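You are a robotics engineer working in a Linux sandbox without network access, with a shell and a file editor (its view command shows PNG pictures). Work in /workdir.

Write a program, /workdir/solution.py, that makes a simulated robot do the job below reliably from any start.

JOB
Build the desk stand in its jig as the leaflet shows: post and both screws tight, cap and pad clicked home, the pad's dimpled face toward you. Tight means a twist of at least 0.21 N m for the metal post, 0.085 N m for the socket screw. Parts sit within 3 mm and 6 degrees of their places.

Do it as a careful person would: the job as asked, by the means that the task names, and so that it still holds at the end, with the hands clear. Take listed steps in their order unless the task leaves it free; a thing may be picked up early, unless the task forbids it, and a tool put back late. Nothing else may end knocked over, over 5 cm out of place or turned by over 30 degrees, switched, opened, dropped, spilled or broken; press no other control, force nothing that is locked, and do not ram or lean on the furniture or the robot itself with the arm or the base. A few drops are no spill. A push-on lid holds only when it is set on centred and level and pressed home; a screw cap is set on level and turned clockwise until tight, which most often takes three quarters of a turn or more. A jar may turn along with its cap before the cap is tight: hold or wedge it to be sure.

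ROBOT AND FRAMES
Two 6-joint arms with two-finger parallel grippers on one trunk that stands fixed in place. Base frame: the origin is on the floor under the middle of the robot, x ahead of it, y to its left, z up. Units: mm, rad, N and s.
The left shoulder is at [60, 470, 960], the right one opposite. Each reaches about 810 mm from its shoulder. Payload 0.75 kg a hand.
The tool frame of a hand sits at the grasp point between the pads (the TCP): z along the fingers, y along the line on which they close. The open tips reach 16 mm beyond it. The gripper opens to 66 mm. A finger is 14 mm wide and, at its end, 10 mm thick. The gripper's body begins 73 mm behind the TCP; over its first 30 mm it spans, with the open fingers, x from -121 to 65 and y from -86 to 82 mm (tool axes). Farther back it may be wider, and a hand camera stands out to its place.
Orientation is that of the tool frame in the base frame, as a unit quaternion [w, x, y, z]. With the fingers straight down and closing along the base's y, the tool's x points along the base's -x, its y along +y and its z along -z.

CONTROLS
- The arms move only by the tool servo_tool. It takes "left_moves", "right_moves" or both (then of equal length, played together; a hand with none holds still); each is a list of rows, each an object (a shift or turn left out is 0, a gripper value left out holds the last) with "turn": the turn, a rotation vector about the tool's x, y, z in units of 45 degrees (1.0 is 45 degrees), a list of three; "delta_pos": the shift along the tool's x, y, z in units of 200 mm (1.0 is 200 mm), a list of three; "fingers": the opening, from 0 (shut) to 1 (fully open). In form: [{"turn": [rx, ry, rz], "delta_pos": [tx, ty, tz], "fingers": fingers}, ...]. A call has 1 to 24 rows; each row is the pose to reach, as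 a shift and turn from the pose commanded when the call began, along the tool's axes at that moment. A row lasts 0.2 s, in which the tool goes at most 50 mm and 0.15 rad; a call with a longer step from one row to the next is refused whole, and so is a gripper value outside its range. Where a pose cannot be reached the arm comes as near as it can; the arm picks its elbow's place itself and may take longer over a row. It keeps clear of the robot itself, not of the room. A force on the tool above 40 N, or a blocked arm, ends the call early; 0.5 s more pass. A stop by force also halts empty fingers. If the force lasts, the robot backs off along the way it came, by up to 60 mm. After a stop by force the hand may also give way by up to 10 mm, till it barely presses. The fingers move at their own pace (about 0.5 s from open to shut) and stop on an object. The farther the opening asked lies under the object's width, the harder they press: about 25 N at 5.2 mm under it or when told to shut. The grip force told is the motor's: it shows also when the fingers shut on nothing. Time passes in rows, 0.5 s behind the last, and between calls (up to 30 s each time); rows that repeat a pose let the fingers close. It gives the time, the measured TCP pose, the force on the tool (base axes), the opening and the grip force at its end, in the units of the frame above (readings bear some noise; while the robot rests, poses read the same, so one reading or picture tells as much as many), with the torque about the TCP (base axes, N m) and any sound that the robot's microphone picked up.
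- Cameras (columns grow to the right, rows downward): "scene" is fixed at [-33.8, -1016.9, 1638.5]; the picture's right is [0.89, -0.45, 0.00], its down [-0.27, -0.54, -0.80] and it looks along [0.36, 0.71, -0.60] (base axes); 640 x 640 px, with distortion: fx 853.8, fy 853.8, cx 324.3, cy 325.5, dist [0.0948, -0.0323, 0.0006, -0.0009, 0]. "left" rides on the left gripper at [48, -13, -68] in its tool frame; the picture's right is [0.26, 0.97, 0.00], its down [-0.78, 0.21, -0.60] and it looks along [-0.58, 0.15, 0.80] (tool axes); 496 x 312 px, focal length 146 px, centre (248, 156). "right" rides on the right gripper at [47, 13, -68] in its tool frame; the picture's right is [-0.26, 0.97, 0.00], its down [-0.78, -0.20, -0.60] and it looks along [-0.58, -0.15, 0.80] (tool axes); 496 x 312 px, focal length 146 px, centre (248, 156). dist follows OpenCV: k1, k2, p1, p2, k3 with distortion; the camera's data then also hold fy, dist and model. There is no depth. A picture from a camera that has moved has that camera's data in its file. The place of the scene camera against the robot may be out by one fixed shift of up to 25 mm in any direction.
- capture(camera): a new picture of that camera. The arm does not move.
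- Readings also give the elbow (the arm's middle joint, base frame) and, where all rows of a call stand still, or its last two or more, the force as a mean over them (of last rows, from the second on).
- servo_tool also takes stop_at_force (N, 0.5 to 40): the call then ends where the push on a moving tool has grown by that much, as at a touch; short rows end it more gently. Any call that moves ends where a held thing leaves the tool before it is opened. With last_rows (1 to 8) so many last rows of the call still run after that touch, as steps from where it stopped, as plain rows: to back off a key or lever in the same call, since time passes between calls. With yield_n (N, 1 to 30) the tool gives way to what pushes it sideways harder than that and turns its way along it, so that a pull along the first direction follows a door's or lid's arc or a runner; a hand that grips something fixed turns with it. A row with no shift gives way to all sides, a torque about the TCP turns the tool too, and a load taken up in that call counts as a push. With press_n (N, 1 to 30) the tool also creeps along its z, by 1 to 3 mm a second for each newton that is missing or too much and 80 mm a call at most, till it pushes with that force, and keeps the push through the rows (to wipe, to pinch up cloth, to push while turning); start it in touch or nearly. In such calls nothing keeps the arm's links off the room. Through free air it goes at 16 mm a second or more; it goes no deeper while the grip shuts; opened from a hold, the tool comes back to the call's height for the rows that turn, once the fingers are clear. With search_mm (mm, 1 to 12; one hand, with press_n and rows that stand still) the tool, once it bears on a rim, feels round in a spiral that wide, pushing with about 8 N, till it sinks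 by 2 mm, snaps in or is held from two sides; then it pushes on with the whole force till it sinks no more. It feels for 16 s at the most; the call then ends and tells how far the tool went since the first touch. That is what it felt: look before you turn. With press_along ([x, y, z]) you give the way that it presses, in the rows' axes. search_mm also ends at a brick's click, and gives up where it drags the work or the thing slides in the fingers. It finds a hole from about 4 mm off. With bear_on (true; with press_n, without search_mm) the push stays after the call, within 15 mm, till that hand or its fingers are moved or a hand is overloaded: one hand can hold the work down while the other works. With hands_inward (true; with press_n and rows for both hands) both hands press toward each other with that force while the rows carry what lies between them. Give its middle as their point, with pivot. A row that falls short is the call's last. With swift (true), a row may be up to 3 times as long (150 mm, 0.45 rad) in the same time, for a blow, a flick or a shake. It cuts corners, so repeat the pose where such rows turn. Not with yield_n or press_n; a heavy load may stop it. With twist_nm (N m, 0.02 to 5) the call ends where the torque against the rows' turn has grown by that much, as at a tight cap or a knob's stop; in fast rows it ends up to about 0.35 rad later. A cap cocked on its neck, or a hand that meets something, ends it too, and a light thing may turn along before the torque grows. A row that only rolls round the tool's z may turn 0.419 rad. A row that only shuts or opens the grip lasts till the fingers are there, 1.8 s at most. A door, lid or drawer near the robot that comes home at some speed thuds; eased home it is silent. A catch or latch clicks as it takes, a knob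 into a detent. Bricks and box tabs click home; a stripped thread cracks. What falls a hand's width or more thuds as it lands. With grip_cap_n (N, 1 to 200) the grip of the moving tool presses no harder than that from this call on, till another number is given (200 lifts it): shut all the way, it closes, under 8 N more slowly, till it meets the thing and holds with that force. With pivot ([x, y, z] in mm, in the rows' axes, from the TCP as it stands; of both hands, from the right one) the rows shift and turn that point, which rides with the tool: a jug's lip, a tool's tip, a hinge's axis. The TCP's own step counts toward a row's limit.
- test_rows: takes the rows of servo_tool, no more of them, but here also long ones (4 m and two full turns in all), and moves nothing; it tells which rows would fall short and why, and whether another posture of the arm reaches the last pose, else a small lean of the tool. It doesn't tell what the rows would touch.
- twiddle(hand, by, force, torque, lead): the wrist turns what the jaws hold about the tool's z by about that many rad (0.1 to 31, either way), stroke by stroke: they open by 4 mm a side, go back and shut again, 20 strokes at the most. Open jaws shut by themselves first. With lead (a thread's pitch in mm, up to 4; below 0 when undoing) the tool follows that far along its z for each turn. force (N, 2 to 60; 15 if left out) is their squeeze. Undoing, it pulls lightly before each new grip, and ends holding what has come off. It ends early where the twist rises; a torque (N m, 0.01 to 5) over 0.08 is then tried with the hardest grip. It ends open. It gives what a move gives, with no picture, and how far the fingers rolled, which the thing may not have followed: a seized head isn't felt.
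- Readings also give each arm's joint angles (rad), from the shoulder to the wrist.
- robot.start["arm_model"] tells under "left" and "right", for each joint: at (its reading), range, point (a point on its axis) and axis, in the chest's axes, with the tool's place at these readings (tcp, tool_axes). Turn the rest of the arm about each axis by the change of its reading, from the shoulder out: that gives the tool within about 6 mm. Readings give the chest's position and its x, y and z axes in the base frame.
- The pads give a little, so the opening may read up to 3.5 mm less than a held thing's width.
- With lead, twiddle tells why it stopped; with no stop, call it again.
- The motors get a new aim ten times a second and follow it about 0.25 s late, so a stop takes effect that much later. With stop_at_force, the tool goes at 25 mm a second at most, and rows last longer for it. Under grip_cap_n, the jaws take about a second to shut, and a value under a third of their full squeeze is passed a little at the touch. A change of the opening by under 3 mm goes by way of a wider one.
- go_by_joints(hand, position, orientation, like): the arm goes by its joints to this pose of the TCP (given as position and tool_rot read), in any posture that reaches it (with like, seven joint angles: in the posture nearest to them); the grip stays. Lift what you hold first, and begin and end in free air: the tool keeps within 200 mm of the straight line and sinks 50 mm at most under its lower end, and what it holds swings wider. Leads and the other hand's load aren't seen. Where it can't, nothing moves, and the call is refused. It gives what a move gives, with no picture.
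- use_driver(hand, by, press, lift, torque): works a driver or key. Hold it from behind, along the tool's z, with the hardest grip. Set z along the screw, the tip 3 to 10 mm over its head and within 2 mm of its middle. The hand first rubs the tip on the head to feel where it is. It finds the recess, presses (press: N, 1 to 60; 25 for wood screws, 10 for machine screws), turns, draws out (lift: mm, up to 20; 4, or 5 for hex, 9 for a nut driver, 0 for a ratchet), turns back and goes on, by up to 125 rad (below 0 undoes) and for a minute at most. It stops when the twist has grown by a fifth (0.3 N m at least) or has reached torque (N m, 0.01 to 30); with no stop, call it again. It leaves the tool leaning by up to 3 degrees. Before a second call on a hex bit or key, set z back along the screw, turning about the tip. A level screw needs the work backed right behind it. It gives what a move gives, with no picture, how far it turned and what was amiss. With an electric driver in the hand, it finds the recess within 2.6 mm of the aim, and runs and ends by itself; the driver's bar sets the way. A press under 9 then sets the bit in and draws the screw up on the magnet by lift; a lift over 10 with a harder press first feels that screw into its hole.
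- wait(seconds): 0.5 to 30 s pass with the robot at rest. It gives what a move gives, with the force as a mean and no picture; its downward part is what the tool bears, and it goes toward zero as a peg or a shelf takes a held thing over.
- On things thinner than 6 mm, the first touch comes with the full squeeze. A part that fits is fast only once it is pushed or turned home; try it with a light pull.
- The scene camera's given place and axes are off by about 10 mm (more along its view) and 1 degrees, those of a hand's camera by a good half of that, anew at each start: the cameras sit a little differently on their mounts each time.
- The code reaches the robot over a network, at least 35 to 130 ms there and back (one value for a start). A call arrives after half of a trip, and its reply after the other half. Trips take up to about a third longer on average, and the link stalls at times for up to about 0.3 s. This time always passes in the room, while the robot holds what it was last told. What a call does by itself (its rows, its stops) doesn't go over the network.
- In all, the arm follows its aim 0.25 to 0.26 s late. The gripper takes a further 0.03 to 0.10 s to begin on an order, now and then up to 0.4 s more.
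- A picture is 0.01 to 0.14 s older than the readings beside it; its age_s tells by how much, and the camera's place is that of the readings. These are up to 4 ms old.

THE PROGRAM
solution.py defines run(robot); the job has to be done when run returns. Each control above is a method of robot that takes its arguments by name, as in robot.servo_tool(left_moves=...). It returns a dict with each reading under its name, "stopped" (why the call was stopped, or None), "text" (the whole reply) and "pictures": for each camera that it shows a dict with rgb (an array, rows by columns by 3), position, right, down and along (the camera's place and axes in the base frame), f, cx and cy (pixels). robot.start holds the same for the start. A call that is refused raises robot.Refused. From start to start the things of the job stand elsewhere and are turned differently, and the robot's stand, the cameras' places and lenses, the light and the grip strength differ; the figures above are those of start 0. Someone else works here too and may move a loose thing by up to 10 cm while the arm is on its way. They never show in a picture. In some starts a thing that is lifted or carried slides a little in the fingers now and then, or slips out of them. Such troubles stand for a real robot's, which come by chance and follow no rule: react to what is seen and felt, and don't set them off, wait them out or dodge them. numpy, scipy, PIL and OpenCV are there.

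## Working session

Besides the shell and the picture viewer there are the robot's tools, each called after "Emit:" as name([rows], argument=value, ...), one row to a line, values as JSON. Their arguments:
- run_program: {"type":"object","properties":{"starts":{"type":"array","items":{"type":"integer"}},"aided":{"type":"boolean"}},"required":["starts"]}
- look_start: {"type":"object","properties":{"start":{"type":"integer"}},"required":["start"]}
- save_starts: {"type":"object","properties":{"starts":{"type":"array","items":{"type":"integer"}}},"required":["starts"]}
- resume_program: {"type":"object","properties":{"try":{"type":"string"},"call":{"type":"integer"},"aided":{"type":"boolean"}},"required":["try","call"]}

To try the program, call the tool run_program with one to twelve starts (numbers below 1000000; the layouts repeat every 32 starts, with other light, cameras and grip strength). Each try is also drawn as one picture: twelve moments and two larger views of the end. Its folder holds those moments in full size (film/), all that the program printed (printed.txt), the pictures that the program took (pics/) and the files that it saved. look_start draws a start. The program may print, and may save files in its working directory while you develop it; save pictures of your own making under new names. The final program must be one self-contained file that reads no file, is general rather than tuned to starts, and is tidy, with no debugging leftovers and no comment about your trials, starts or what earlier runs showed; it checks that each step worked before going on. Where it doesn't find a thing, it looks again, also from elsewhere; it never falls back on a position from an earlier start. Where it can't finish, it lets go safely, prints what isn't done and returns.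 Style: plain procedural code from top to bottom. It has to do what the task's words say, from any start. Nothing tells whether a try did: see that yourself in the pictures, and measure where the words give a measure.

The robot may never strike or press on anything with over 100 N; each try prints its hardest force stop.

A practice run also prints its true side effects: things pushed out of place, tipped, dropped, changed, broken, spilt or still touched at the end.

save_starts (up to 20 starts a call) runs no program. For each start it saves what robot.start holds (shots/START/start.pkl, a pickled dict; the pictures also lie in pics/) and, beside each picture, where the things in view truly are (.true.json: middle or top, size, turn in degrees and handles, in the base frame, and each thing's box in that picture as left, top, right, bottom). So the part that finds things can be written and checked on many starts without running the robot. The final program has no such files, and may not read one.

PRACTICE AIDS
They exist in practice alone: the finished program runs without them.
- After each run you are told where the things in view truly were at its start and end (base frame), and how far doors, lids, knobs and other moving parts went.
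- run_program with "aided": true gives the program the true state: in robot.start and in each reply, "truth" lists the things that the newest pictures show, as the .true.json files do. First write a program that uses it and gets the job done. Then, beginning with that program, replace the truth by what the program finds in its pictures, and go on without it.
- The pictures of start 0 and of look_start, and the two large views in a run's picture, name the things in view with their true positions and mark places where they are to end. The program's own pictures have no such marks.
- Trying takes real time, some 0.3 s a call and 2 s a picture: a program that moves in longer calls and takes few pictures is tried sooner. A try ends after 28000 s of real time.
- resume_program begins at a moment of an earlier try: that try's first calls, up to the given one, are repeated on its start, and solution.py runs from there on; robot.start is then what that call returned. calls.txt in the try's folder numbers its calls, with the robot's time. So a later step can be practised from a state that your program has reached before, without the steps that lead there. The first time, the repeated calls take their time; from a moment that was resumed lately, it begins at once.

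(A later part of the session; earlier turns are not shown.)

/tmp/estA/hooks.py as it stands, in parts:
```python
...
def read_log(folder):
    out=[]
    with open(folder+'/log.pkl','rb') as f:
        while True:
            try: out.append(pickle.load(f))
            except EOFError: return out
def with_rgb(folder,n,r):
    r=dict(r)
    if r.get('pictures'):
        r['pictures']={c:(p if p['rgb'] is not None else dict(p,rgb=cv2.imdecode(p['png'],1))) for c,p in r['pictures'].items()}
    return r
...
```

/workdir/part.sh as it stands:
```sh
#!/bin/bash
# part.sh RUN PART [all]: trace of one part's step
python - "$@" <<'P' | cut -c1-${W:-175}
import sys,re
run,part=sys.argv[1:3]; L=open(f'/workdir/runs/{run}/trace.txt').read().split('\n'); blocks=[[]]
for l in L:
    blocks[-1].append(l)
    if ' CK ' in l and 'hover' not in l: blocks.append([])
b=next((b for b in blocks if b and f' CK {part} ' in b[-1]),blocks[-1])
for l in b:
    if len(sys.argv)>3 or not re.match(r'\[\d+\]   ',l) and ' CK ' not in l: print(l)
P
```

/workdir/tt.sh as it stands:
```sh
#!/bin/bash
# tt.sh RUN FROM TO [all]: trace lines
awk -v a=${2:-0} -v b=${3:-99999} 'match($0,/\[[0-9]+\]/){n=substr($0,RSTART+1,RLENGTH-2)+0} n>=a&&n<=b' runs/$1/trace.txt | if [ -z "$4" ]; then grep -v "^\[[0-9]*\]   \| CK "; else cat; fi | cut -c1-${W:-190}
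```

View /workdir/v/a.png

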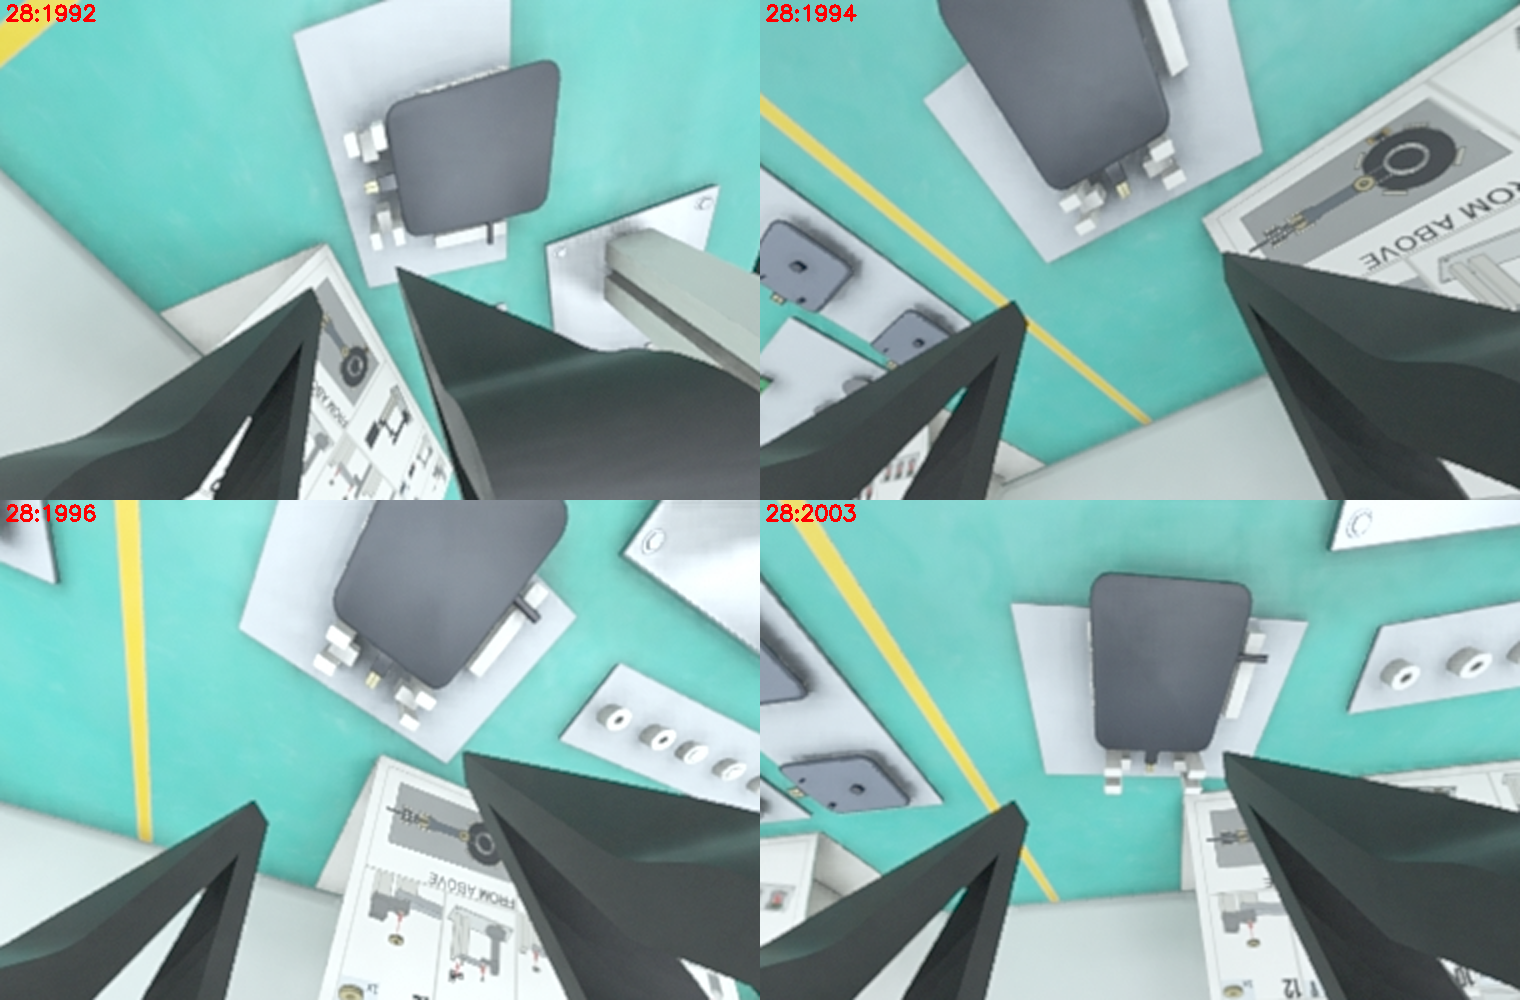

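```bash
cd /workdir; python - <<'E'
import hooks,cv2,numpy as np
caps={n:r for n,name,k,r in hooks.read_log('runs/042_start28') if name=='capture'}
out=[]
for n,(x,y) in {1992:(248,92),1994:(240,92),1996:(248,87)}.items():
    p=list(hooks.with_rgb(0,0,caps[n])['pictures'].values())[0]['rgb']
    out.append(cv2.resize((255*(p[y-24:y+24,x-24:x+24]/255)**.6).astype(np.uint8),None,fx=10,fy=10,interpolation=cv2.INTER_CUBIC))
print([(t['name'],t['centre'],t['size'] if 'size' in t else t.keys()) for t in caps[1994]['truth'] if 'sample' in t['name']])
cv2.imwrite('v/a.png',np.hstack(out)[...,::-1])
E
```

```text
[('sample charging pad', [486.0, -391.0, 777.0], [86.0, 8.0, 123.0])]
```

View /workdir/v/a.png

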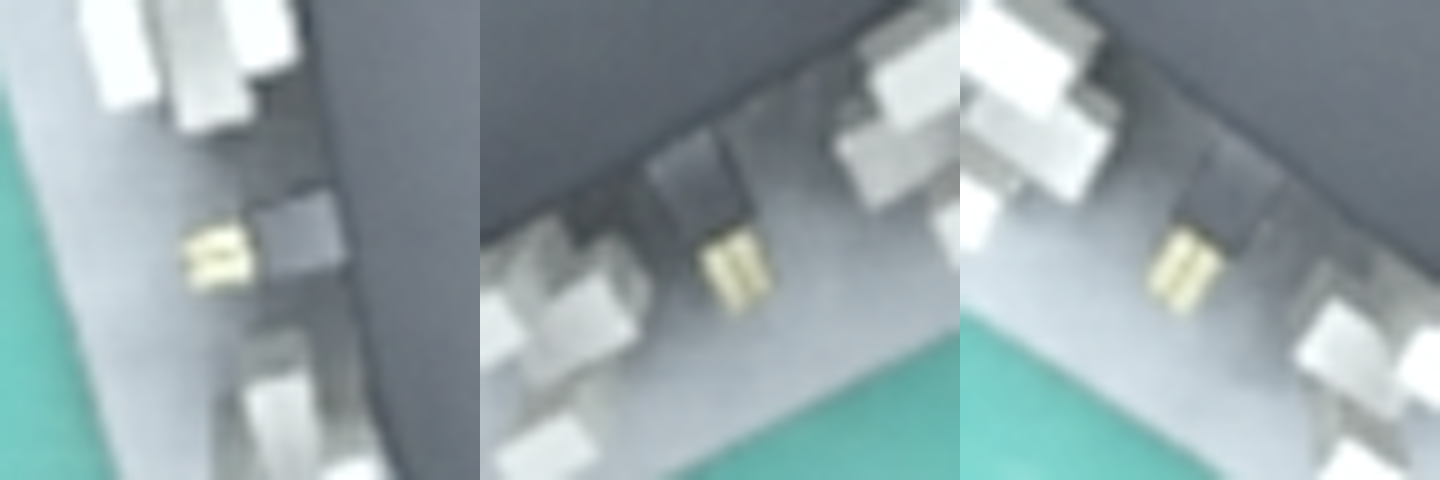

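```bash
cd /workdir; ./part.sh 042_start24 cup2 all | grep -v settle | cut -c1-140 | head -40; ./part.sh 042_start22 cup1 | cut -c1-130 | head -24; grep -h "slipped out\|SLID" runs/0{39,40,41,42}_start*/trace.txt /dev/null -H | grep -v Trouble | cut -c6-130 | head -40
```

```text
[1296] PLAN cup2 right cost 4.8 tilt 24 w 22  
[1298]   look r cup2:0.69
[1300]   look r cup2:0.69
[1300] approach cup2 True 0.69 est[564 -93 766] err(-3.3 5.3 0.0) tilt 0
[1302]   look r cup2:0.69
[1318] grasp cup2 right gap 21.1 F 33.0
[1320]   look r cup2:0.52 in(0.5 -0.1 15.9) lean(0.6 0.7) 
[1320] pick cup2   gap 21.1 est[564 -95 791] err(-3.2 5.0 1.1) tilt 1
[1323]   look r cup2:0.61 in(0.5 -0.2 15.9) lean(0.3 -0.0) (0.6 1.1 30.9)
[1325]   look r cup2:0.63 in(0.4 -0.2 16.0) lean(0.2 0.4) (0.2 3.5 12.6)
[1325] bring cup2  (0.2 3.5 12.6) gap 21.1 est[ 412 -175  933] err(-3.1 4.0 -1.7) tilt 2
[1325] CK cup2_hover 1659 1945
[1332]   look r cup2:0.63 in(0.4 -0.2 16.1) lean(0.8 0.5) (0.7 2.0 8.8)
[1339]   look r cup2:0.61 in(0.3 -0.1 16.2) lean(0.8 0.6) (0.4 1.6 8.5)
[1343]   look r cup2:0.61 in(0.3 -0.1 16.2) lean(0.9 0.6) (0.9 2.2 8.5)
[1343] (0.2 3.5 12.6) lined (0.9 2.2 8.5)
s6:5.0 s4:1.7 s2:0.3 [1350]   look r cup2:0.70 in(0.3 -0.1 16.2) lean(1.3 1.9) (1.0 4.6 1.2)
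[1350] enter cup2 True (1.0 4.6 1.2) gap 21.2 est[ 413 -174  922] err(-3.4 4.7 -1.8) tilt 3
[1353]   look r cup2:0.63
[1353] shows_seated cup2 False 0.63 lie(-5.0 0.9 -0.1 0.6 0.2 -150.2) est[ 413 -174  921] err(-3.4 4.1 0.3) tilt 10
[1355]   look r 
[1355]   look r cup2:0.59
[1355] shows_seated cup2 False 0.59 lie(-5.0 1.0 0.2 5.4 -1.3 -149.6) est[ 413 -174  922] err(-3.4 4.0 0.9) tilt 10
[1355] let_go cup2 False  est[ 413 -174  922] err(-3.4 4.0 0.9) tilt 10
[1355] !! Trouble: the cup2 is not on its seat
[1356]   look r cup2:0.58
[1356] shows_seated cup2 False 0.58 lie(-4.9 1.1 0.2 5.8 -1.3 -149.7) est[ 413 -174  922] err(-3.3 3.9 1.1) tilt 10
[1358]   look r 
[1358]   look r cup2:0.54
[1358] shows_seated cup2 True 0.54 lie(-4.8 1.2 0.2 5.1 -1.4 -149.4) est[ 413 -174  922] err(-3.3 3.7 1.3) tilt 10
[1360]   look r cup2:0.62
[1362]   look r cup2:0.45
[1362] approach cup2 True 0.45 est[ 412 -174  922] err(-3.9 4.0 1.5) tilt 10
[1364]   look r cup2:0.44
[1368] grasp cup2 right gap 20.9 F 33.7
[1371]   look r cup2:0.63
[1371] shows_seated cup2 True 0.63 lie(-3.2 -1.7 -0.1 -1.9 1.0 -149.7) est[ 410 -176  922] err(-4.2 4.2 0.1) tilt 8
[1373]   look r cup2:0.49
[1375]   look r cup2:0.41
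[1375] approach cup2 True 0.41 est[ 410 -176  922] err(-3.7 3.8 0.3) tilt 8
[744] PLAN cup1 right cost 7.7 tilt 36 w 22  
[749] approach cup1 True 0.72 est[587 -34 766] err(6.2 7.3 0.2) tilt 0
[752] grasp cup1 right gap 20.5 F 33.1
[754] pick cup1   gap 20.5 est[585 -35 787] err(6.4 7.0 -0.4) tilt 1
[758] bring cup1  (0.3 -0.3 10.2) gap 20.5 est[421 -89 913] err(5.8 4.5 -0.5) tilt 2
[785] (0.3 -0.3 10.2) lined (0.3 0.2 8.6)
s6:3.6 s4:0.3 [790]   look r cup1:0.72 in(-1.6 -0.4 16.7) lean(2.4 2.2) (-0.0 0.3 4.4)
[797] (-0.0 0.3 4.4) lined (-0.1 0.3 5.7)
s6:1.3 [800]   look r cup1:0.74 in(-1.6 -0.4 16.7) lean(3.1 1.8) (0.1 0.6 4.3)
[815] (0.1 0.6 4.3) lined (-0.6 0.5 7.0)
s6:2.3 s2:0.2 [820]   look r cup1:0.69 in(-1.6 -0.5 16.7) lean(4.1 2.3) (-0.8 0.6 4.2)
[834] (-0.8 0.6 4.2) lined (1.1 -0.2 6.8)
s6:2.2 s2:0.2 [839]   look r cup1:0.70 in(-1.6 -0.6 16.6) lean(5.1 1.9) (1.1 0.1 4.6)
[846] (1.1 0.1 4.6) lined (0.4 -0.7 6.1)
s6:1.4 [849]   look r cup1:0.69 in(-1.6 -0.6 16.6) lean(5.3 1.9) (0.3 -0.4 4.5)
[856] (0.3 -0.4 4.5) lined (0.3 0.6 6.5)
s6:2.0 s2:0.1 [861]   look r cup1:0.73 in(-1.6 -0.6 16.6) lean(5.8 2.0) (0.5 1.0 4.2)
[876] (0.5 1.0 4.2) lined (-1.6 0.4 5.5)
s6:1.8 [879]   look r cup1:0.75 in(-1.8 -0.6 16.8) lean(6.2 1.5) (-1.3 0.9 3.2)
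[883] (-1.3 0.9 3.2) lined (1.9 0.3 6.8)
s6:3.0 [886] go_by_joints  pop F [-6.6, -5.7, 6.6] gap 20.5 (1.6 0.3 3.7)
s3:1.1 [888]   look r cup1:0.70 in(-1.8 -0.6 16.8) lean(6.3 2.1) (1.7 0.4 2.1)
[896] (1.7 0.4 2.1) lined (-0.8 1.5 6.6)
s6:4.1 s3:0.3 [901]   look r cup1:0.73 in(-2.0 -0.5 16.9) lean(6.4 1.7) (-0.6 1.5 1.8)
039_start1/trace.txt:[522] SLID 0.48>0.64 sleeve:0.63 in(9.0 0.3 81.5) lean(1.2 -0.8) (-1.2 0.2 114.3) est[363   3 908] err(-
039_start1/trace.txt:[947] SLID 0.40>0.51 screw1:0.51 in(5.3 0.5 29.2) lean(1.9 -0.5) (-1.3 -1.8 9.2) est[363 -49 912] err(-4
039_start1/trace.txt:[957] SLID 0.28>0.39 screw1:0.34 in(9.1 1.3 29.5) lean(8.3 8.5) (-1.5 -2.1 11.1) est[363 -49 914] err(-7
039_start1/trace.txt:[1033] SLID 0.25>0.40 screw1:0.41 in(11.1 2.2 26.2) lean(9.0 10.8) (-1.2 -2.9 10.3) est[363 -50 913] err
039_start1/trace.txt:[1053] SLID 0.37>0.42 screw1:0.43 in(11.6 3.1 26.7) lean(1.1 -2.9) (0.2 -1.3 8.3) est[364 -48 911] err(-
039_start1/trace.txt:[1063] SLID 0.32>0.38 screw1:0.40 in(15.4 3.8 24.5) lean(5.7 9.4) (-1.1 -3.1 10.6) est[363 -50 913] err(
039_start10/trace.txt:[926] SLID 0.26>0.41 nylon2:0.41 in(5.5 0.2 12.2) lean(11.1 11.1) (-1.5 -0.2 24.7) est[ 414 -182  929] 
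039_start10/trace.txt:s4:3.0 s3:1.4 [1065] SLID 0.42>0.50 screw1:0.44 in(5.7 -0.2 30.1) lean(5.5 3.0) (-1.6 -0.9 5.8) est[416
039_start10/trace.txt:s4:2.6 s3:2.3 s2:0.4 [1108] SLID 0.46>0.54 screw1:0.52 in(4.4 -0.7 31.9) lean(3.1 0.1) (-0.0 1.8 4.3) e
039_start11/trace.txt:[854] SLID 0.36>0.43 nylon2:0.41 in(4.1 -0.3 11.5) lean(-4.1 2.4)  est[539 -19 793] err(1.5 1.3 4.3) ti
039_start2/trace.txt:[525] SLID 0.35>0.55 collar:0.55 in(-0.0 -0.1 20.2) lean(0.1 -3.5) (1.3 -1.1 33.3) est[363  57 909] err(
039_start2/trace.txt:[641] order wait RuntimeError('the nylon1 slipped out') None
039_start2/trace.txt:[771] order servo_tool RuntimeError('the nylon2 slipped out') None
039_start4/trace.txt:[1322] order servo_tool RuntimeError('the screw2 slipped out') None
039_start6/trace.txt:[692] order servo_tool RuntimeError('the nylon1 slipped out') thud
039_start7/trace.txt:[131] SLID 0.46>0.52 foot:0.48 in(9.5 -0.3 33.5) lean(1.3 0.4) (-1.4 -4.7 2.2) est[410 -48 760] err(-2.8
039_start9/trace.txt:[864] SLID 0.40>0.50 screw1:0.51 in(-3.3 -0.0 30.3) lean(-2.5 -7.4) (1.6 4.6 14.8) est[367 -91 918] err(
039_start9/trace.txt:[1024] SLID 0.50>0.56 screw1:0.56 in(-3.7 -0.1 28.8) lean(-1.1 -0.8) (1.9 3.0 10.6) est[369 -92 915] err
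039_start9/trace.txt:s4:3.9 s4:0.1 [1211] SLID 0.46>0.55 screw1:0.53 in(-3.3 -0.2 25.5) lean(-2.8 1.2) (2.3 -2.4 6.5) est[370
039_start9/trace.txt:s4:1.7 [1427] SLID 0.47>0.52 screw1:0.51 in(-3.3 -0.8 25.8) lean(-4.8 -1.6) (2.0 3.8 6.3) est[368 -93 91
040_start12/trace.txt:[133] order servo_tool RuntimeError('the nylon2 slipped out') None
040_start12/trace.txt:[133] !! FAIL flat the nylon2 slipped out
040_start15/trace.txt:[175] SLID 0.45>0.51 screw1:0.51 in(4.4 -0.3 27.2) lean(-2.3 0.3)  est[ 362 -234  778] err(-3.0 -0.7 0.
040_start21/trace.txt:[78] order servo_tool RuntimeError('the nylon1 slipped out') None
040_start21/trace.txt:[78] !! FAIL nylon the nylon1 slipped out
042_start22/trace.txt:s6:5.7 s6:2.7 [996] order go_by_joints RuntimeError('the nylon2 slipped out') None
042_start23/trace.txt:[79] order servo_tool RuntimeError('the foot slipped out') None
042_start23/trace.txt:[327] order servo_tool RuntimeError('the dome slipped out') None
042_start24/trace.txt:[969] SLID 0.33>0.42 screw1:0.35 in(3.7 -0.1 30.0) lean(5.2 -6.3)  est[ 317 -153  775] err(-4.6 6.8 -2.
042_start28/trace.txt:s6:2.5 s3:0.1 [198] SLID 0.54>0.79 weight1:0.57 in(7.0 0.1 16.1) lean(0.2 0.2) (-0.3 0.6 1.3) est[360 -
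042_start29/trace.txt:[260] SLID 0.33>0.39 post:0.36 in(8.0 1.6 78.5) lean(-1.3 -1.1)  est[528 269 775] err(-5.2 2.1 2.1) til
042_start29/trace.txt:[262] SLID 0.48>0.55 post:0.55 in(11.2 0.3 80.6) lean(1.5 -0.9) (-3.7 -0.7 30.0) est[353   6 829] err(-
042_start30/trace.txt:[74] order servo_tool RuntimeError('the foot slipped out') None
042_start30/trace.txt:[370] order servo_tool RuntimeError('the weight1 slipped out') None
042_start31/trace.txt:s6:7.4 s6:1.1 s3:0.2 [183] SLID 0.63>0.74 weight1:0.63 in(2.4 0.1 16.9) lean(-0.3 0.5) (-0.6 0.9 1.3) egrep: runs/041_start*/trace.txt: No such file or directory
```

```bash
cd /workdir; ./tt.sh 042_start24 1325 1350 all | cut -c1-120; ./tt.sh 042_start29 784 842 all | cut -c1-120; ./tt.sh 042_start22 758 800 all | cut -c1-120
```

```text
[1325]   look r cup2:0.63 in(0.4 -0.2 16.0) lean(0.2 0.4) (0.2 3.5 12.6)
[1325] bring cup2  (0.2 3.5 12.6) gap 21.1 est[ 412 -175  933] err(-3.1 4.0 -1.7) tilt 2
[1325] CK cup2_hover 1659 1945
[1331]   settle 2 (0.0 0.6 0.7) trim (-0.5 -0.7 1.3) stretch 550
[1332]   look r cup2:0.63 in(0.4 -0.2 16.1) lean(0.8 0.5) (0.7 2.0 8.8)
[1338]   settle 2 (-0.1 -0.3 0.5) trim (-0.9 -0.5 -0.0) stretch 550
[1339]   look r cup2:0.61 in(0.3 -0.1 16.2) lean(0.8 0.6) (0.4 1.6 8.5)
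[1342]   settle 1 (0.2 0.3 0.2) trim (-1.1 -0.6 -0.1) stretch 551
[1343]   look r cup2:0.61 in(0.3 -0.1 16.2) lean(0.9 0.6) (0.9 2.2 8.5)
[1343] (0.2 3.5 12.6) lined (0.9 2.2 8.5)
s6:5.0 s4:1.7 s2:0.3 [1350]   look r cup2:0.70 in(0.3 -0.1 16.2) lean(1.3 1.9) (1.0 4.6 1.2)
[1350] enter cup2 True (1.0 4.6 1.2) gap 21.2 est[ 413 -174  922] err(-3.4 4.7 -1.8) tilt 3
[784]   look r arm:0.48 in(-32.1 -0.0 11.4) lean(-0.1 -0.7) (-0.8 2.4 27.4)
[784] bring arm  (-0.8 2.4 27.4) gap 16.9 est[359 -42 916] err(-7.6 0.3 -0.1) tilt 0 yaw -92/-92
[784] CK arm_hover 1005 1235
[790]   settle 2 (0.3 0.2 -0.7) trim (-0.6 -0.4 0.5) stretch 558
[791]   look r arm:0.43 in(-32.2 0.0 11.4) lean(-0.1 -0.3) (-0.5 0.7 19.1)
[794]   settle 1 (-0.2 0.3 0.0) trim (-0.5 -0.5 0.5) stretch 557
[795]   look r arm:0.44 in(-32.2 0.1 11.4) lean(-0.2 -0.3) (-0.8 1.0 18.9)
[801]   settle 2 (0.1 -0.1 0.9) trim (-0.5 -0.8 0.2) stretch 557
[802]   look r arm:0.45 in(-32.2 0.1 11.4) lean(0.1 -0.1) (-0.5 0.7 19.3)
[802] (-0.8 2.4 27.4) lined (-0.5 0.7 19.3)
s6:2.0 [805]   look r arm:0.44 in(-32.0 0.3 10.9) lean(-0.2 -1.0) (-0.4 0.5 17.2)
[808]   settle 1 (0.1 0.3 0.4) trim (-0.6 -1.0 -0.0) stretch 560
[809]   look r arm:0.46 in(-32.0 0.3 11.0) lean(-0.0 0.0) (-1.4 1.2 18.3)
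[812]   settle 1 (-0.1 -0.1 -0.6) trim (-0.5 -1.0 0.3) stretch 560
[813]   look r arm:0.45 in(-32.1 0.3 11.0) lean(0.1 -0.1) (-0.6 0.6 17.9)
[816]   settle 1 (0.2 -0.2 0.1) trim (-0.7 -0.9 0.3) stretch 559
[817]   look r arm:0.43 in(-32.0 0.3 11.1) lean(-0.0 -0.2) (-0.6 1.1 19.0)
[817] (-0.4 0.5 17.2) lined (-0.6 1.1 19.0)
[819] wait  pop F [-0.2, -2.2, 3.6] gap 16.9 (0.2 0.3 16.1)
s6:2.7 s3:0.5 [822]   look r arm:0.44 in(-32.0 0.4 10.8) lean(-0.2 -0.4) (-0.4 0.8 15.1)
[828]   settle 2 (-1.2 0.0 -1.0) trim (-0.1 -1.2 0.8) stretch 562
[829]   look r arm:0.49 in(-32.0 0.4 10.8) lean(0.1 -0.1) (-1.6 1.6 16.9)
[832]   settle 1 (0.0 0.1 0.2) trim (-0.1 -1.2 0.6) stretch 561
[833]   look r arm:0.44 in(-32.0 0.4 11.0) lean(-0.1 0.1) (-0.6 1.9 18.6)
[836]   settle 1 (0.2 -0.3 1.0) trim (-0.3 -1.0 -0.2) stretch 561
[837]   look r arm:0.44 in(-32.1 0.4 11.0) lean(-0.1 -0.2) (-0.1 1.5 19.1)
[837] (-0.4 0.8 15.1) lined (-0.1 1.5 19.1)
s6:2.5 s3:-0.0 [842]   look r arm:0.44 in(-32.0 0.5 10.7) lean(0.2 -0.4) (-0.1 1.5 15.8)
[758]   look r cup1:0.64 in(-1.8 -0.1 17.0) lean(1.3 1.7) (0.3 -0.3 10.2)
[758] bring cup1  (0.3 -0.3 10.2) gap 20.5 est[421 -89 913] err(5.8 4.5 -0.5) tilt 2
[758] CK cup1_hover 955 1095
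[764]   settle 2 (0.8 -0.3 0.4) trim (-2.2 0.6 0.7) stretch 527
[765]   look r cup1:0.66 in(-1.7 -0.2 16.9) lean(1.4 1.5) (1.0 -0.1 9.0)
[774]   settle 3 (1.0 -0.6 0.0) trim (-2.2 0.7 1.2) stretch 528
[775]   look r cup1:0.67 in(-1.7 -0.3 16.8) lean(1.5 2.0) (1.1 -0.0 8.8)
[784]   settle 3 (0.2 -0.3 0.1) trim (-2.0 0.5 1.0) stretch 528
[785]   look r cup1:0.69 in(-1.7 -0.3 16.8) lean(2.0 1.8) (0.3 0.2 8.6)
[785] (0.3 -0.3 10.2) lined (0.3 0.2 8.6)
s6:3.6 s4:0.3 [790]   look r cup1:0.72 in(-1.6 -0.4 16.7) lean(2.4 2.2) (-0.0 0.3 4.4)
[796]   settle 2 (-0.3 -0.1 -0.6) trim (-1.5 0.5 1.4) stretch 528
[797]   look r cup1:0.67 in(-1.6 -0.4 16.7) lean(2.8 2.1) (-0.1 0.3 5.7)
[797] (-0.0 0.3 4.4) lined (-0.1 0.3 5.7)
s6:1.3 [800]   look r cup1:0.74 in(-1.6 -0.4 16.7) lean(3.1 1.8) (0.1 0.6 4.3)
```

```bash
cd /workdir && wc -l src/* && cat src/p4_motion*
```

```text
  311 src/p1_geometry.py
  173 src/p2_filter.py
  289 src/p3_sight.py
  258 src/p4_motion.py
  345 src/p5_finding.py
  602 src/p6_handling.py
  144 src/p7_job.py
 2122 total
# ---------------------------------------------------------------- moving

REACH, SHOULDER_STOP = 594., 1.22
LEAN, ROLL = np.eye(6)[[1, 5]]
RUN_UP = np.array([.55, -.6, -.8, 0, 0, 1.2]) * DEG
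STIFFNESS = .8
OVER_LOOSE = TABLE + 130
PINCH = np.array([3., 0., 10.])
FINGER_POINTS = np.vstack([np.linspace(a, b, 6) for a, b in (
    ((9, 0, 16.5), (22, 7, -55)), ((-2, 0, 16.5), (-23, 6, -46)), ((9, 6, 16.5), (19, 24, -28)), ((-2, 6, 16.5), (-19, 24, -28)),
    ((20, 30, -36), (22, 45, -60)), ((-20, 30, -36), (-22, 45, -60)), ((3, 12, 2), (0, 45, -60)))])
BODY_POINTS = np.array([(x, y, z) for xs, ys, zs in (
    ((-20, 0, 20), np.linspace(-86, 86, 9), (-73, -103)), ((42, 65), (-26, 0, 26), (-62, -90)),
    ((-45, -70, -95, -121), (-26, 0, 26), (-82, -130)), ((-36, 0, 36), (-36, 0, 36), (-130, -165, -200, -235)))
    for x in xs for y in ys for z in zs], float)
ARM_MARGINS = np.r_[np.zeros(2 * len(FINGER_POINTS)), np.full(len(BODY_POINTS), 6), np.full(8, 42)]


def order(control, **arguments):
    """Calls the robot. A part that slips out, or an arm that is stopped, ends the step at hand."""
    reply = getattr(state['robot'], control)(**arguments)
    state['sounds'] += reply.get('heard') or ''
    if reply['stopped']:
        state['command'] = dict.fromkeys(HANDS)
    if control != 'go_by_joints' or reply['stopped']:
        take_reply(reply)
        for hand in HANDS:
            name = held_by(hand)
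            if name and (gap_of(hand) < things[name]['width'] - 5.5 or 'left the tool' in (reply['stopped'] or '')):
                lose(name, True)
                raise RuntimeError('the ' + name + ' slipped out')
    if reply['stopped']:
        raise RuntimeError('an arm was stopped')
    return reply


def lose(name, dropped):
    state['lost'][name], state['dropped'] = pose_of(name), name if dropped else None
    del things[name]


def tool_pose(point, heading, tilt=0.):
    """The tool pinching at a point, its camera looking along a heading, its fingers tilted that way."""
    return frame(rot_z(heading) @ rot_y(-tilt) @ DOWN, point) @ frame(p=-PINCH)


def raised(T, height):
    return frame(T[:3, :3], T[:3, 3] + height * UP)


def within_reach(hand, T, reach=REACH):
    """The pose, drawn toward the shoulder at its own height as far as the arm needs."""
    T = T.copy()
    for _ in range(200):
        if stretch(hand, T) <= reach and joints_for(hand, T)[1] < SHOULDER_STOP:
            break
        inward = (SHOULDER[hand] - T[:3, 3] + WRIST * T[:3, 2])[:2]
        T[:2, 3] += 2 * inward / np.linalg.norm(inward)
    return T


def readings_for(hand, T):
    """The joint readings at which the tool truly is at T."""
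    q = joints_for(hand, T)
    return q - error_basis(hand, q) @ state['errors'][hand][:-6]


def leg(hand, start, end, pace):
    """Poses along a straight line, turning as the joints would, a row apart."""
    q0, q1 = joints_for(hand, start), joints_for(hand, end)
    count = int(1 + max(np.linalg.norm(end[:3, 3] - start[:3, 3]) / pace, abs(q1 - q0).max() / .13))
    return [frame(chain(hand, q0 + s * (q1 - q0))[0][:3, :3], start[:3, 3] + s * (end[:3, 3] - start[:3, 3]))
            for s in np.arange(1, count + 1) / count]


def friction(q):
    """A joint rests at its command plus a lag, give or take a band. Gives both; the shoulder's grow with its load."""
    links = chain('left', q)[3]
    shoulder = .58 * np.hypot(*(links[0] + links[1])[:2])
    return np.array([0, .25 + shoulder, .55, 0, 0, 0]) * DEG, np.array([.15, shoulder, .3, .15, .25, .28]) * DEG


def at_ease(hand):
    """The command that leaves every joint where it is, in the middle of its band."""
    return state['joints'][hand] - friction(state['joints'][hand])[0]


def swing(hand, *aims):
    """Commands the joints to aims that are close by, and lets them come to rest."""
    for aim in aims:
        T = within_reach(hand, chain(hand, aim)[0], REACH + 6)
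        order('go_by_joints', hand=hand, position=T[:3, 3].tolist(), like=list(state['reply'][hand + '_joint angles']),
              orientation=np.roll(Rotation.from_matrix(T[:3, :3]).as_quat(), 1).tolist())
        state['command'][hand] = T
    order('wait', seconds=.5)


def steer(hand, aims, gap=None):
    """Commands the joints through a list of aims."""
    if state['command'][hand] is None:
        swing(hand, at_ease(hand))
    poses = [state['command'][hand]]
    for q in aims:
        T = within_reach(hand, chain(hand, q)[0], REACH + 5)
        start, step = poses[-1], to_twist(invert(poses[-1]) @ T)
        turn = .41 if abs(step[:5]).max() < 1e-7 else .147
        count = int(1 + max(np.linalg.norm(step[:3]) / 49, np.linalg.norm(step[3:]) / turn))
        poses += [start @ from_twist(step * (k + 1) / count) for k in range(count)]
    state['command'][hand] = None
    while len(poses) > 1:
        shifts = [to_twist(invert(poses[0]) @ T) for T in poses[1:25]]
        count = next((k + 1 for k, d in enumerate(shifts) if np.linalg.norm(d[3:]) > 2.7), len(shifts))
        rows = [{'delta_pos': (d[:3] / 200).tolist(), 'turn': (d[3:] / (45 * DEG)).tolist()} for d in shifts[:count]]
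        if gap is not None:
            rows[0]['fingers'] = gap / OPENING
        if 'out of reach' in order('servo_tool', **{hand + '_moves': rows})['text']:
            return swing(hand, at_ease(hand))
        del poses[:count]
    state['command'][hand] = poses[0]


def move(hand, *goals, pace=40., gap=None):
    """Takes the tool through true poses along straight lines, easing into the last."""
    poses = [pose_of(hand)]
    for goal in goals:
        poses += leg(hand, poses[-1], goal, pace)
    path = [readings_for(hand, T) for T in poses]
    path[-1:] = [path[-1] + share * (path[-2] - path[-1]) for share in (.35, .1, 0, 0, 0)]
    aims, edge = [], np.zeros(6)
    for before, q in zip(path, path[1:]):
        lag, band = friction(q)
        edge = np.clip(edge + 8 * (q - before), -band, band)
        aims.append(q - lag + edge)
    steer(hand, aims, gap)
    if np.linalg.norm((pose_of(hand) - within_reach(hand, goals[-1], REACH + 5))[:3, 3]) > 18:
        swing(hand, at_ease(hand))
        raise RuntimeError('the ' + hand + ' arm fell short')


def joint_effects(hand, point):
    """How a point that rides on the hand shifts and turns with each joint."""
    _, axes, points, _ = chain(hand, state['joints'][hand])
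    return np.c_[np.cross(axes, point - points), axes].T


def miss_of(hand, goal, spot):
    return apply(goal, spot) - apply(pose_of(hand), spot)


def is_at(hand, goal, spot, side, height):
    miss = miss_of(hand, goal, spot)
    return np.hypot(*miss[:2]) < side and abs(miss[2]) < height and np.trace(goal[:3, :3].T @ pose_of(hand)[:3, :3]) > 2.9993


def settle(hand, goal, spot, side, height, tries):
    """Brings a spot on the tool to where the goal has it.

    Single joints stick and jump, but the same short run-up of all joints ends alike each time.
    So the run-up is repeated, its aim trimmed by the last miss.
    """
    J = joint_effects(hand, apply(pose_of(hand), spot))
    away = RUN_UP.copy()
    away[3:5] = np.clip(-np.linalg.lstsq(J[:2, 3:5], J[:2] @ RUN_UP, rcond=.01)[0], -3 * DEG, 3 * DEG)
    for attempt in range(tries):
        if is_at(hand, goal, spot, side, height):
            break
        q = readings_for(hand, at(*state['trim'][hand]) @ goal)
        lag, band = friction(q)
        edge = np.sign(away) * band
        swing(hand, q - lag + away + edge, q - lag - edge)
        miss = miss_of(hand, goal, spot)
        state['trim'][hand] = np.clip(state['trim'][hand] + miss * (.85 if abs(miss).max() > 1 else .55), -5, 5)


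def sink(hand, depth):
    """Lowers the shoulder's command by some mm; where the hand is held up, each mm presses with about 0.8 N. Gives the way gone."""
    tip = apply(pose_of(hand), PINCH)
    shoulder = joints_for(hand, state['command'][hand])[1] - depth / joint_effects(hand, tip)[2, 1]
    swing(hand, at_ease(hand) * (1 - LEAN) + shoulder * LEAN)
    return tip[2] - apply(pose_of(hand), PINCH)[2]


def glide(hand, goal):
    """Goes on to a pose a little farther down, where a part that is held fits closely."""
    q = readings_for(hand, at(*state['trim'][hand]) @ goal)
    lag, band = friction(q)
    edge = np.clip(4 * (q - state['joints'][hand]) / DEG, -1, 1)
    swing(hand, q - lag + band * edge, q - lag + band * np.maximum(edge, 2 * LEAN - 1))


def relax(hand):
    steer(hand, [at_ease(hand)])


def set_gap(hand, gap, force=200):
    order('servo_tool', grip_cap_n=force, **{hand + '_moves': [{'fingers': gap / OPENING}] * 2})


def held_by(hand):
    return next((name for name, thing in things.items() if thing['on'] == hand), None)


def arm_points(hand, T, gap):
    """Points on the fingers, the gripper and the forearm."""
    elbow, wrist = chain(hand, joints_for(hand, T))[2][2:4]
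    fingers = [finger_points(FINGER_POINTS, side, gap) for side in (-1, 1)]
    return np.vstack([apply(T, np.vstack(fingers + [BODY_POINTS])), np.linspace(wrist, elbow, 8)])


def room_round(points, but=()):
    """How far points stay from the known things and from the robot's platform."""
    room = clearance(PLATFORM, points)
    if 'leaflet' in state:
        local = apply(invert(state['leaflet']), points)
        room[local[..., 1] > -40] = clearance(BACKDROP, local[local[..., 1] > -40])
    for name in things:
        if name not in but:
            local, (middle, radius) = apply(invert(pose_of(name)), points), BALL[kind_of(name)]
            near = np.linalg.norm(local - middle, axis=-1) < radius + 60
            room[near] = np.minimum(room[near], clearance(SHAPES[kind_of(name)], local[near]))
    return room


def arm_room(hand, poses, gap, but=()):
    """For each pose, the room that is left between the arm and the things or the table."""
    points = np.array([arm_points(hand, T, gap) for T in poses])
    room = np.minimum(room_round(points, but), points[..., 2] - TABLE + 4)
    return (room - ARM_MARGINS).min(1)


def joints_allow(hand, T):
    q = joints_for(hand, T)
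    return stretch(hand, T) <= REACH and (q > JOINT_LOW).all() and (q < JOINT_HIGH).all()


def travel(hand, goal, gap=None):
    """Goes up, across as low as is clear of everything, and down to the goal."""
    start, load = pose_of(hand), held_by(hand)
    hanging = np.array([[0., 0., 17.]])
    if load:
        hanging = np.vstack([hanging, apply(things[load]['pose'], OUTLINE[kind_of(load)])])
    lowest = [apply(T, hanging)[:, 2].min() for T in (start, goal)]
    far = np.linalg.norm(goal[:2, 3] - start[:2, 3]) > 40 or np.trace(goal[:3, :3].T @ start[:3, :3]) < 2.9
    for level in np.arange(OVER_LOOSE if far else min(lowest), 1100, 20):
        over = [within_reach(hand, raised(T, max(0, level - low)), max(584, stretch(hand, T))) for T, low in zip((start, goal), lowest)]
        path = over[:1] + leg(hand, *over, 20)
        if (arm_room(hand, path, max(gap or 0, gap_of(hand)), [load]).min() > 6 * far
                and room_round(np.array([apply(T, hanging) for T in path]), [load]).min() > 6 + 8 * far):
            break
    move(hand, *over, goal, gap=gap)


def park(hand):
    place = tool_pose((270, -SIDE[hand] * 470, 1040), 0)
    if np.linalg.norm(pose_of(hand)[:3, 3] - place[:3, 3]) > 60:
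        travel(hand, place)
```

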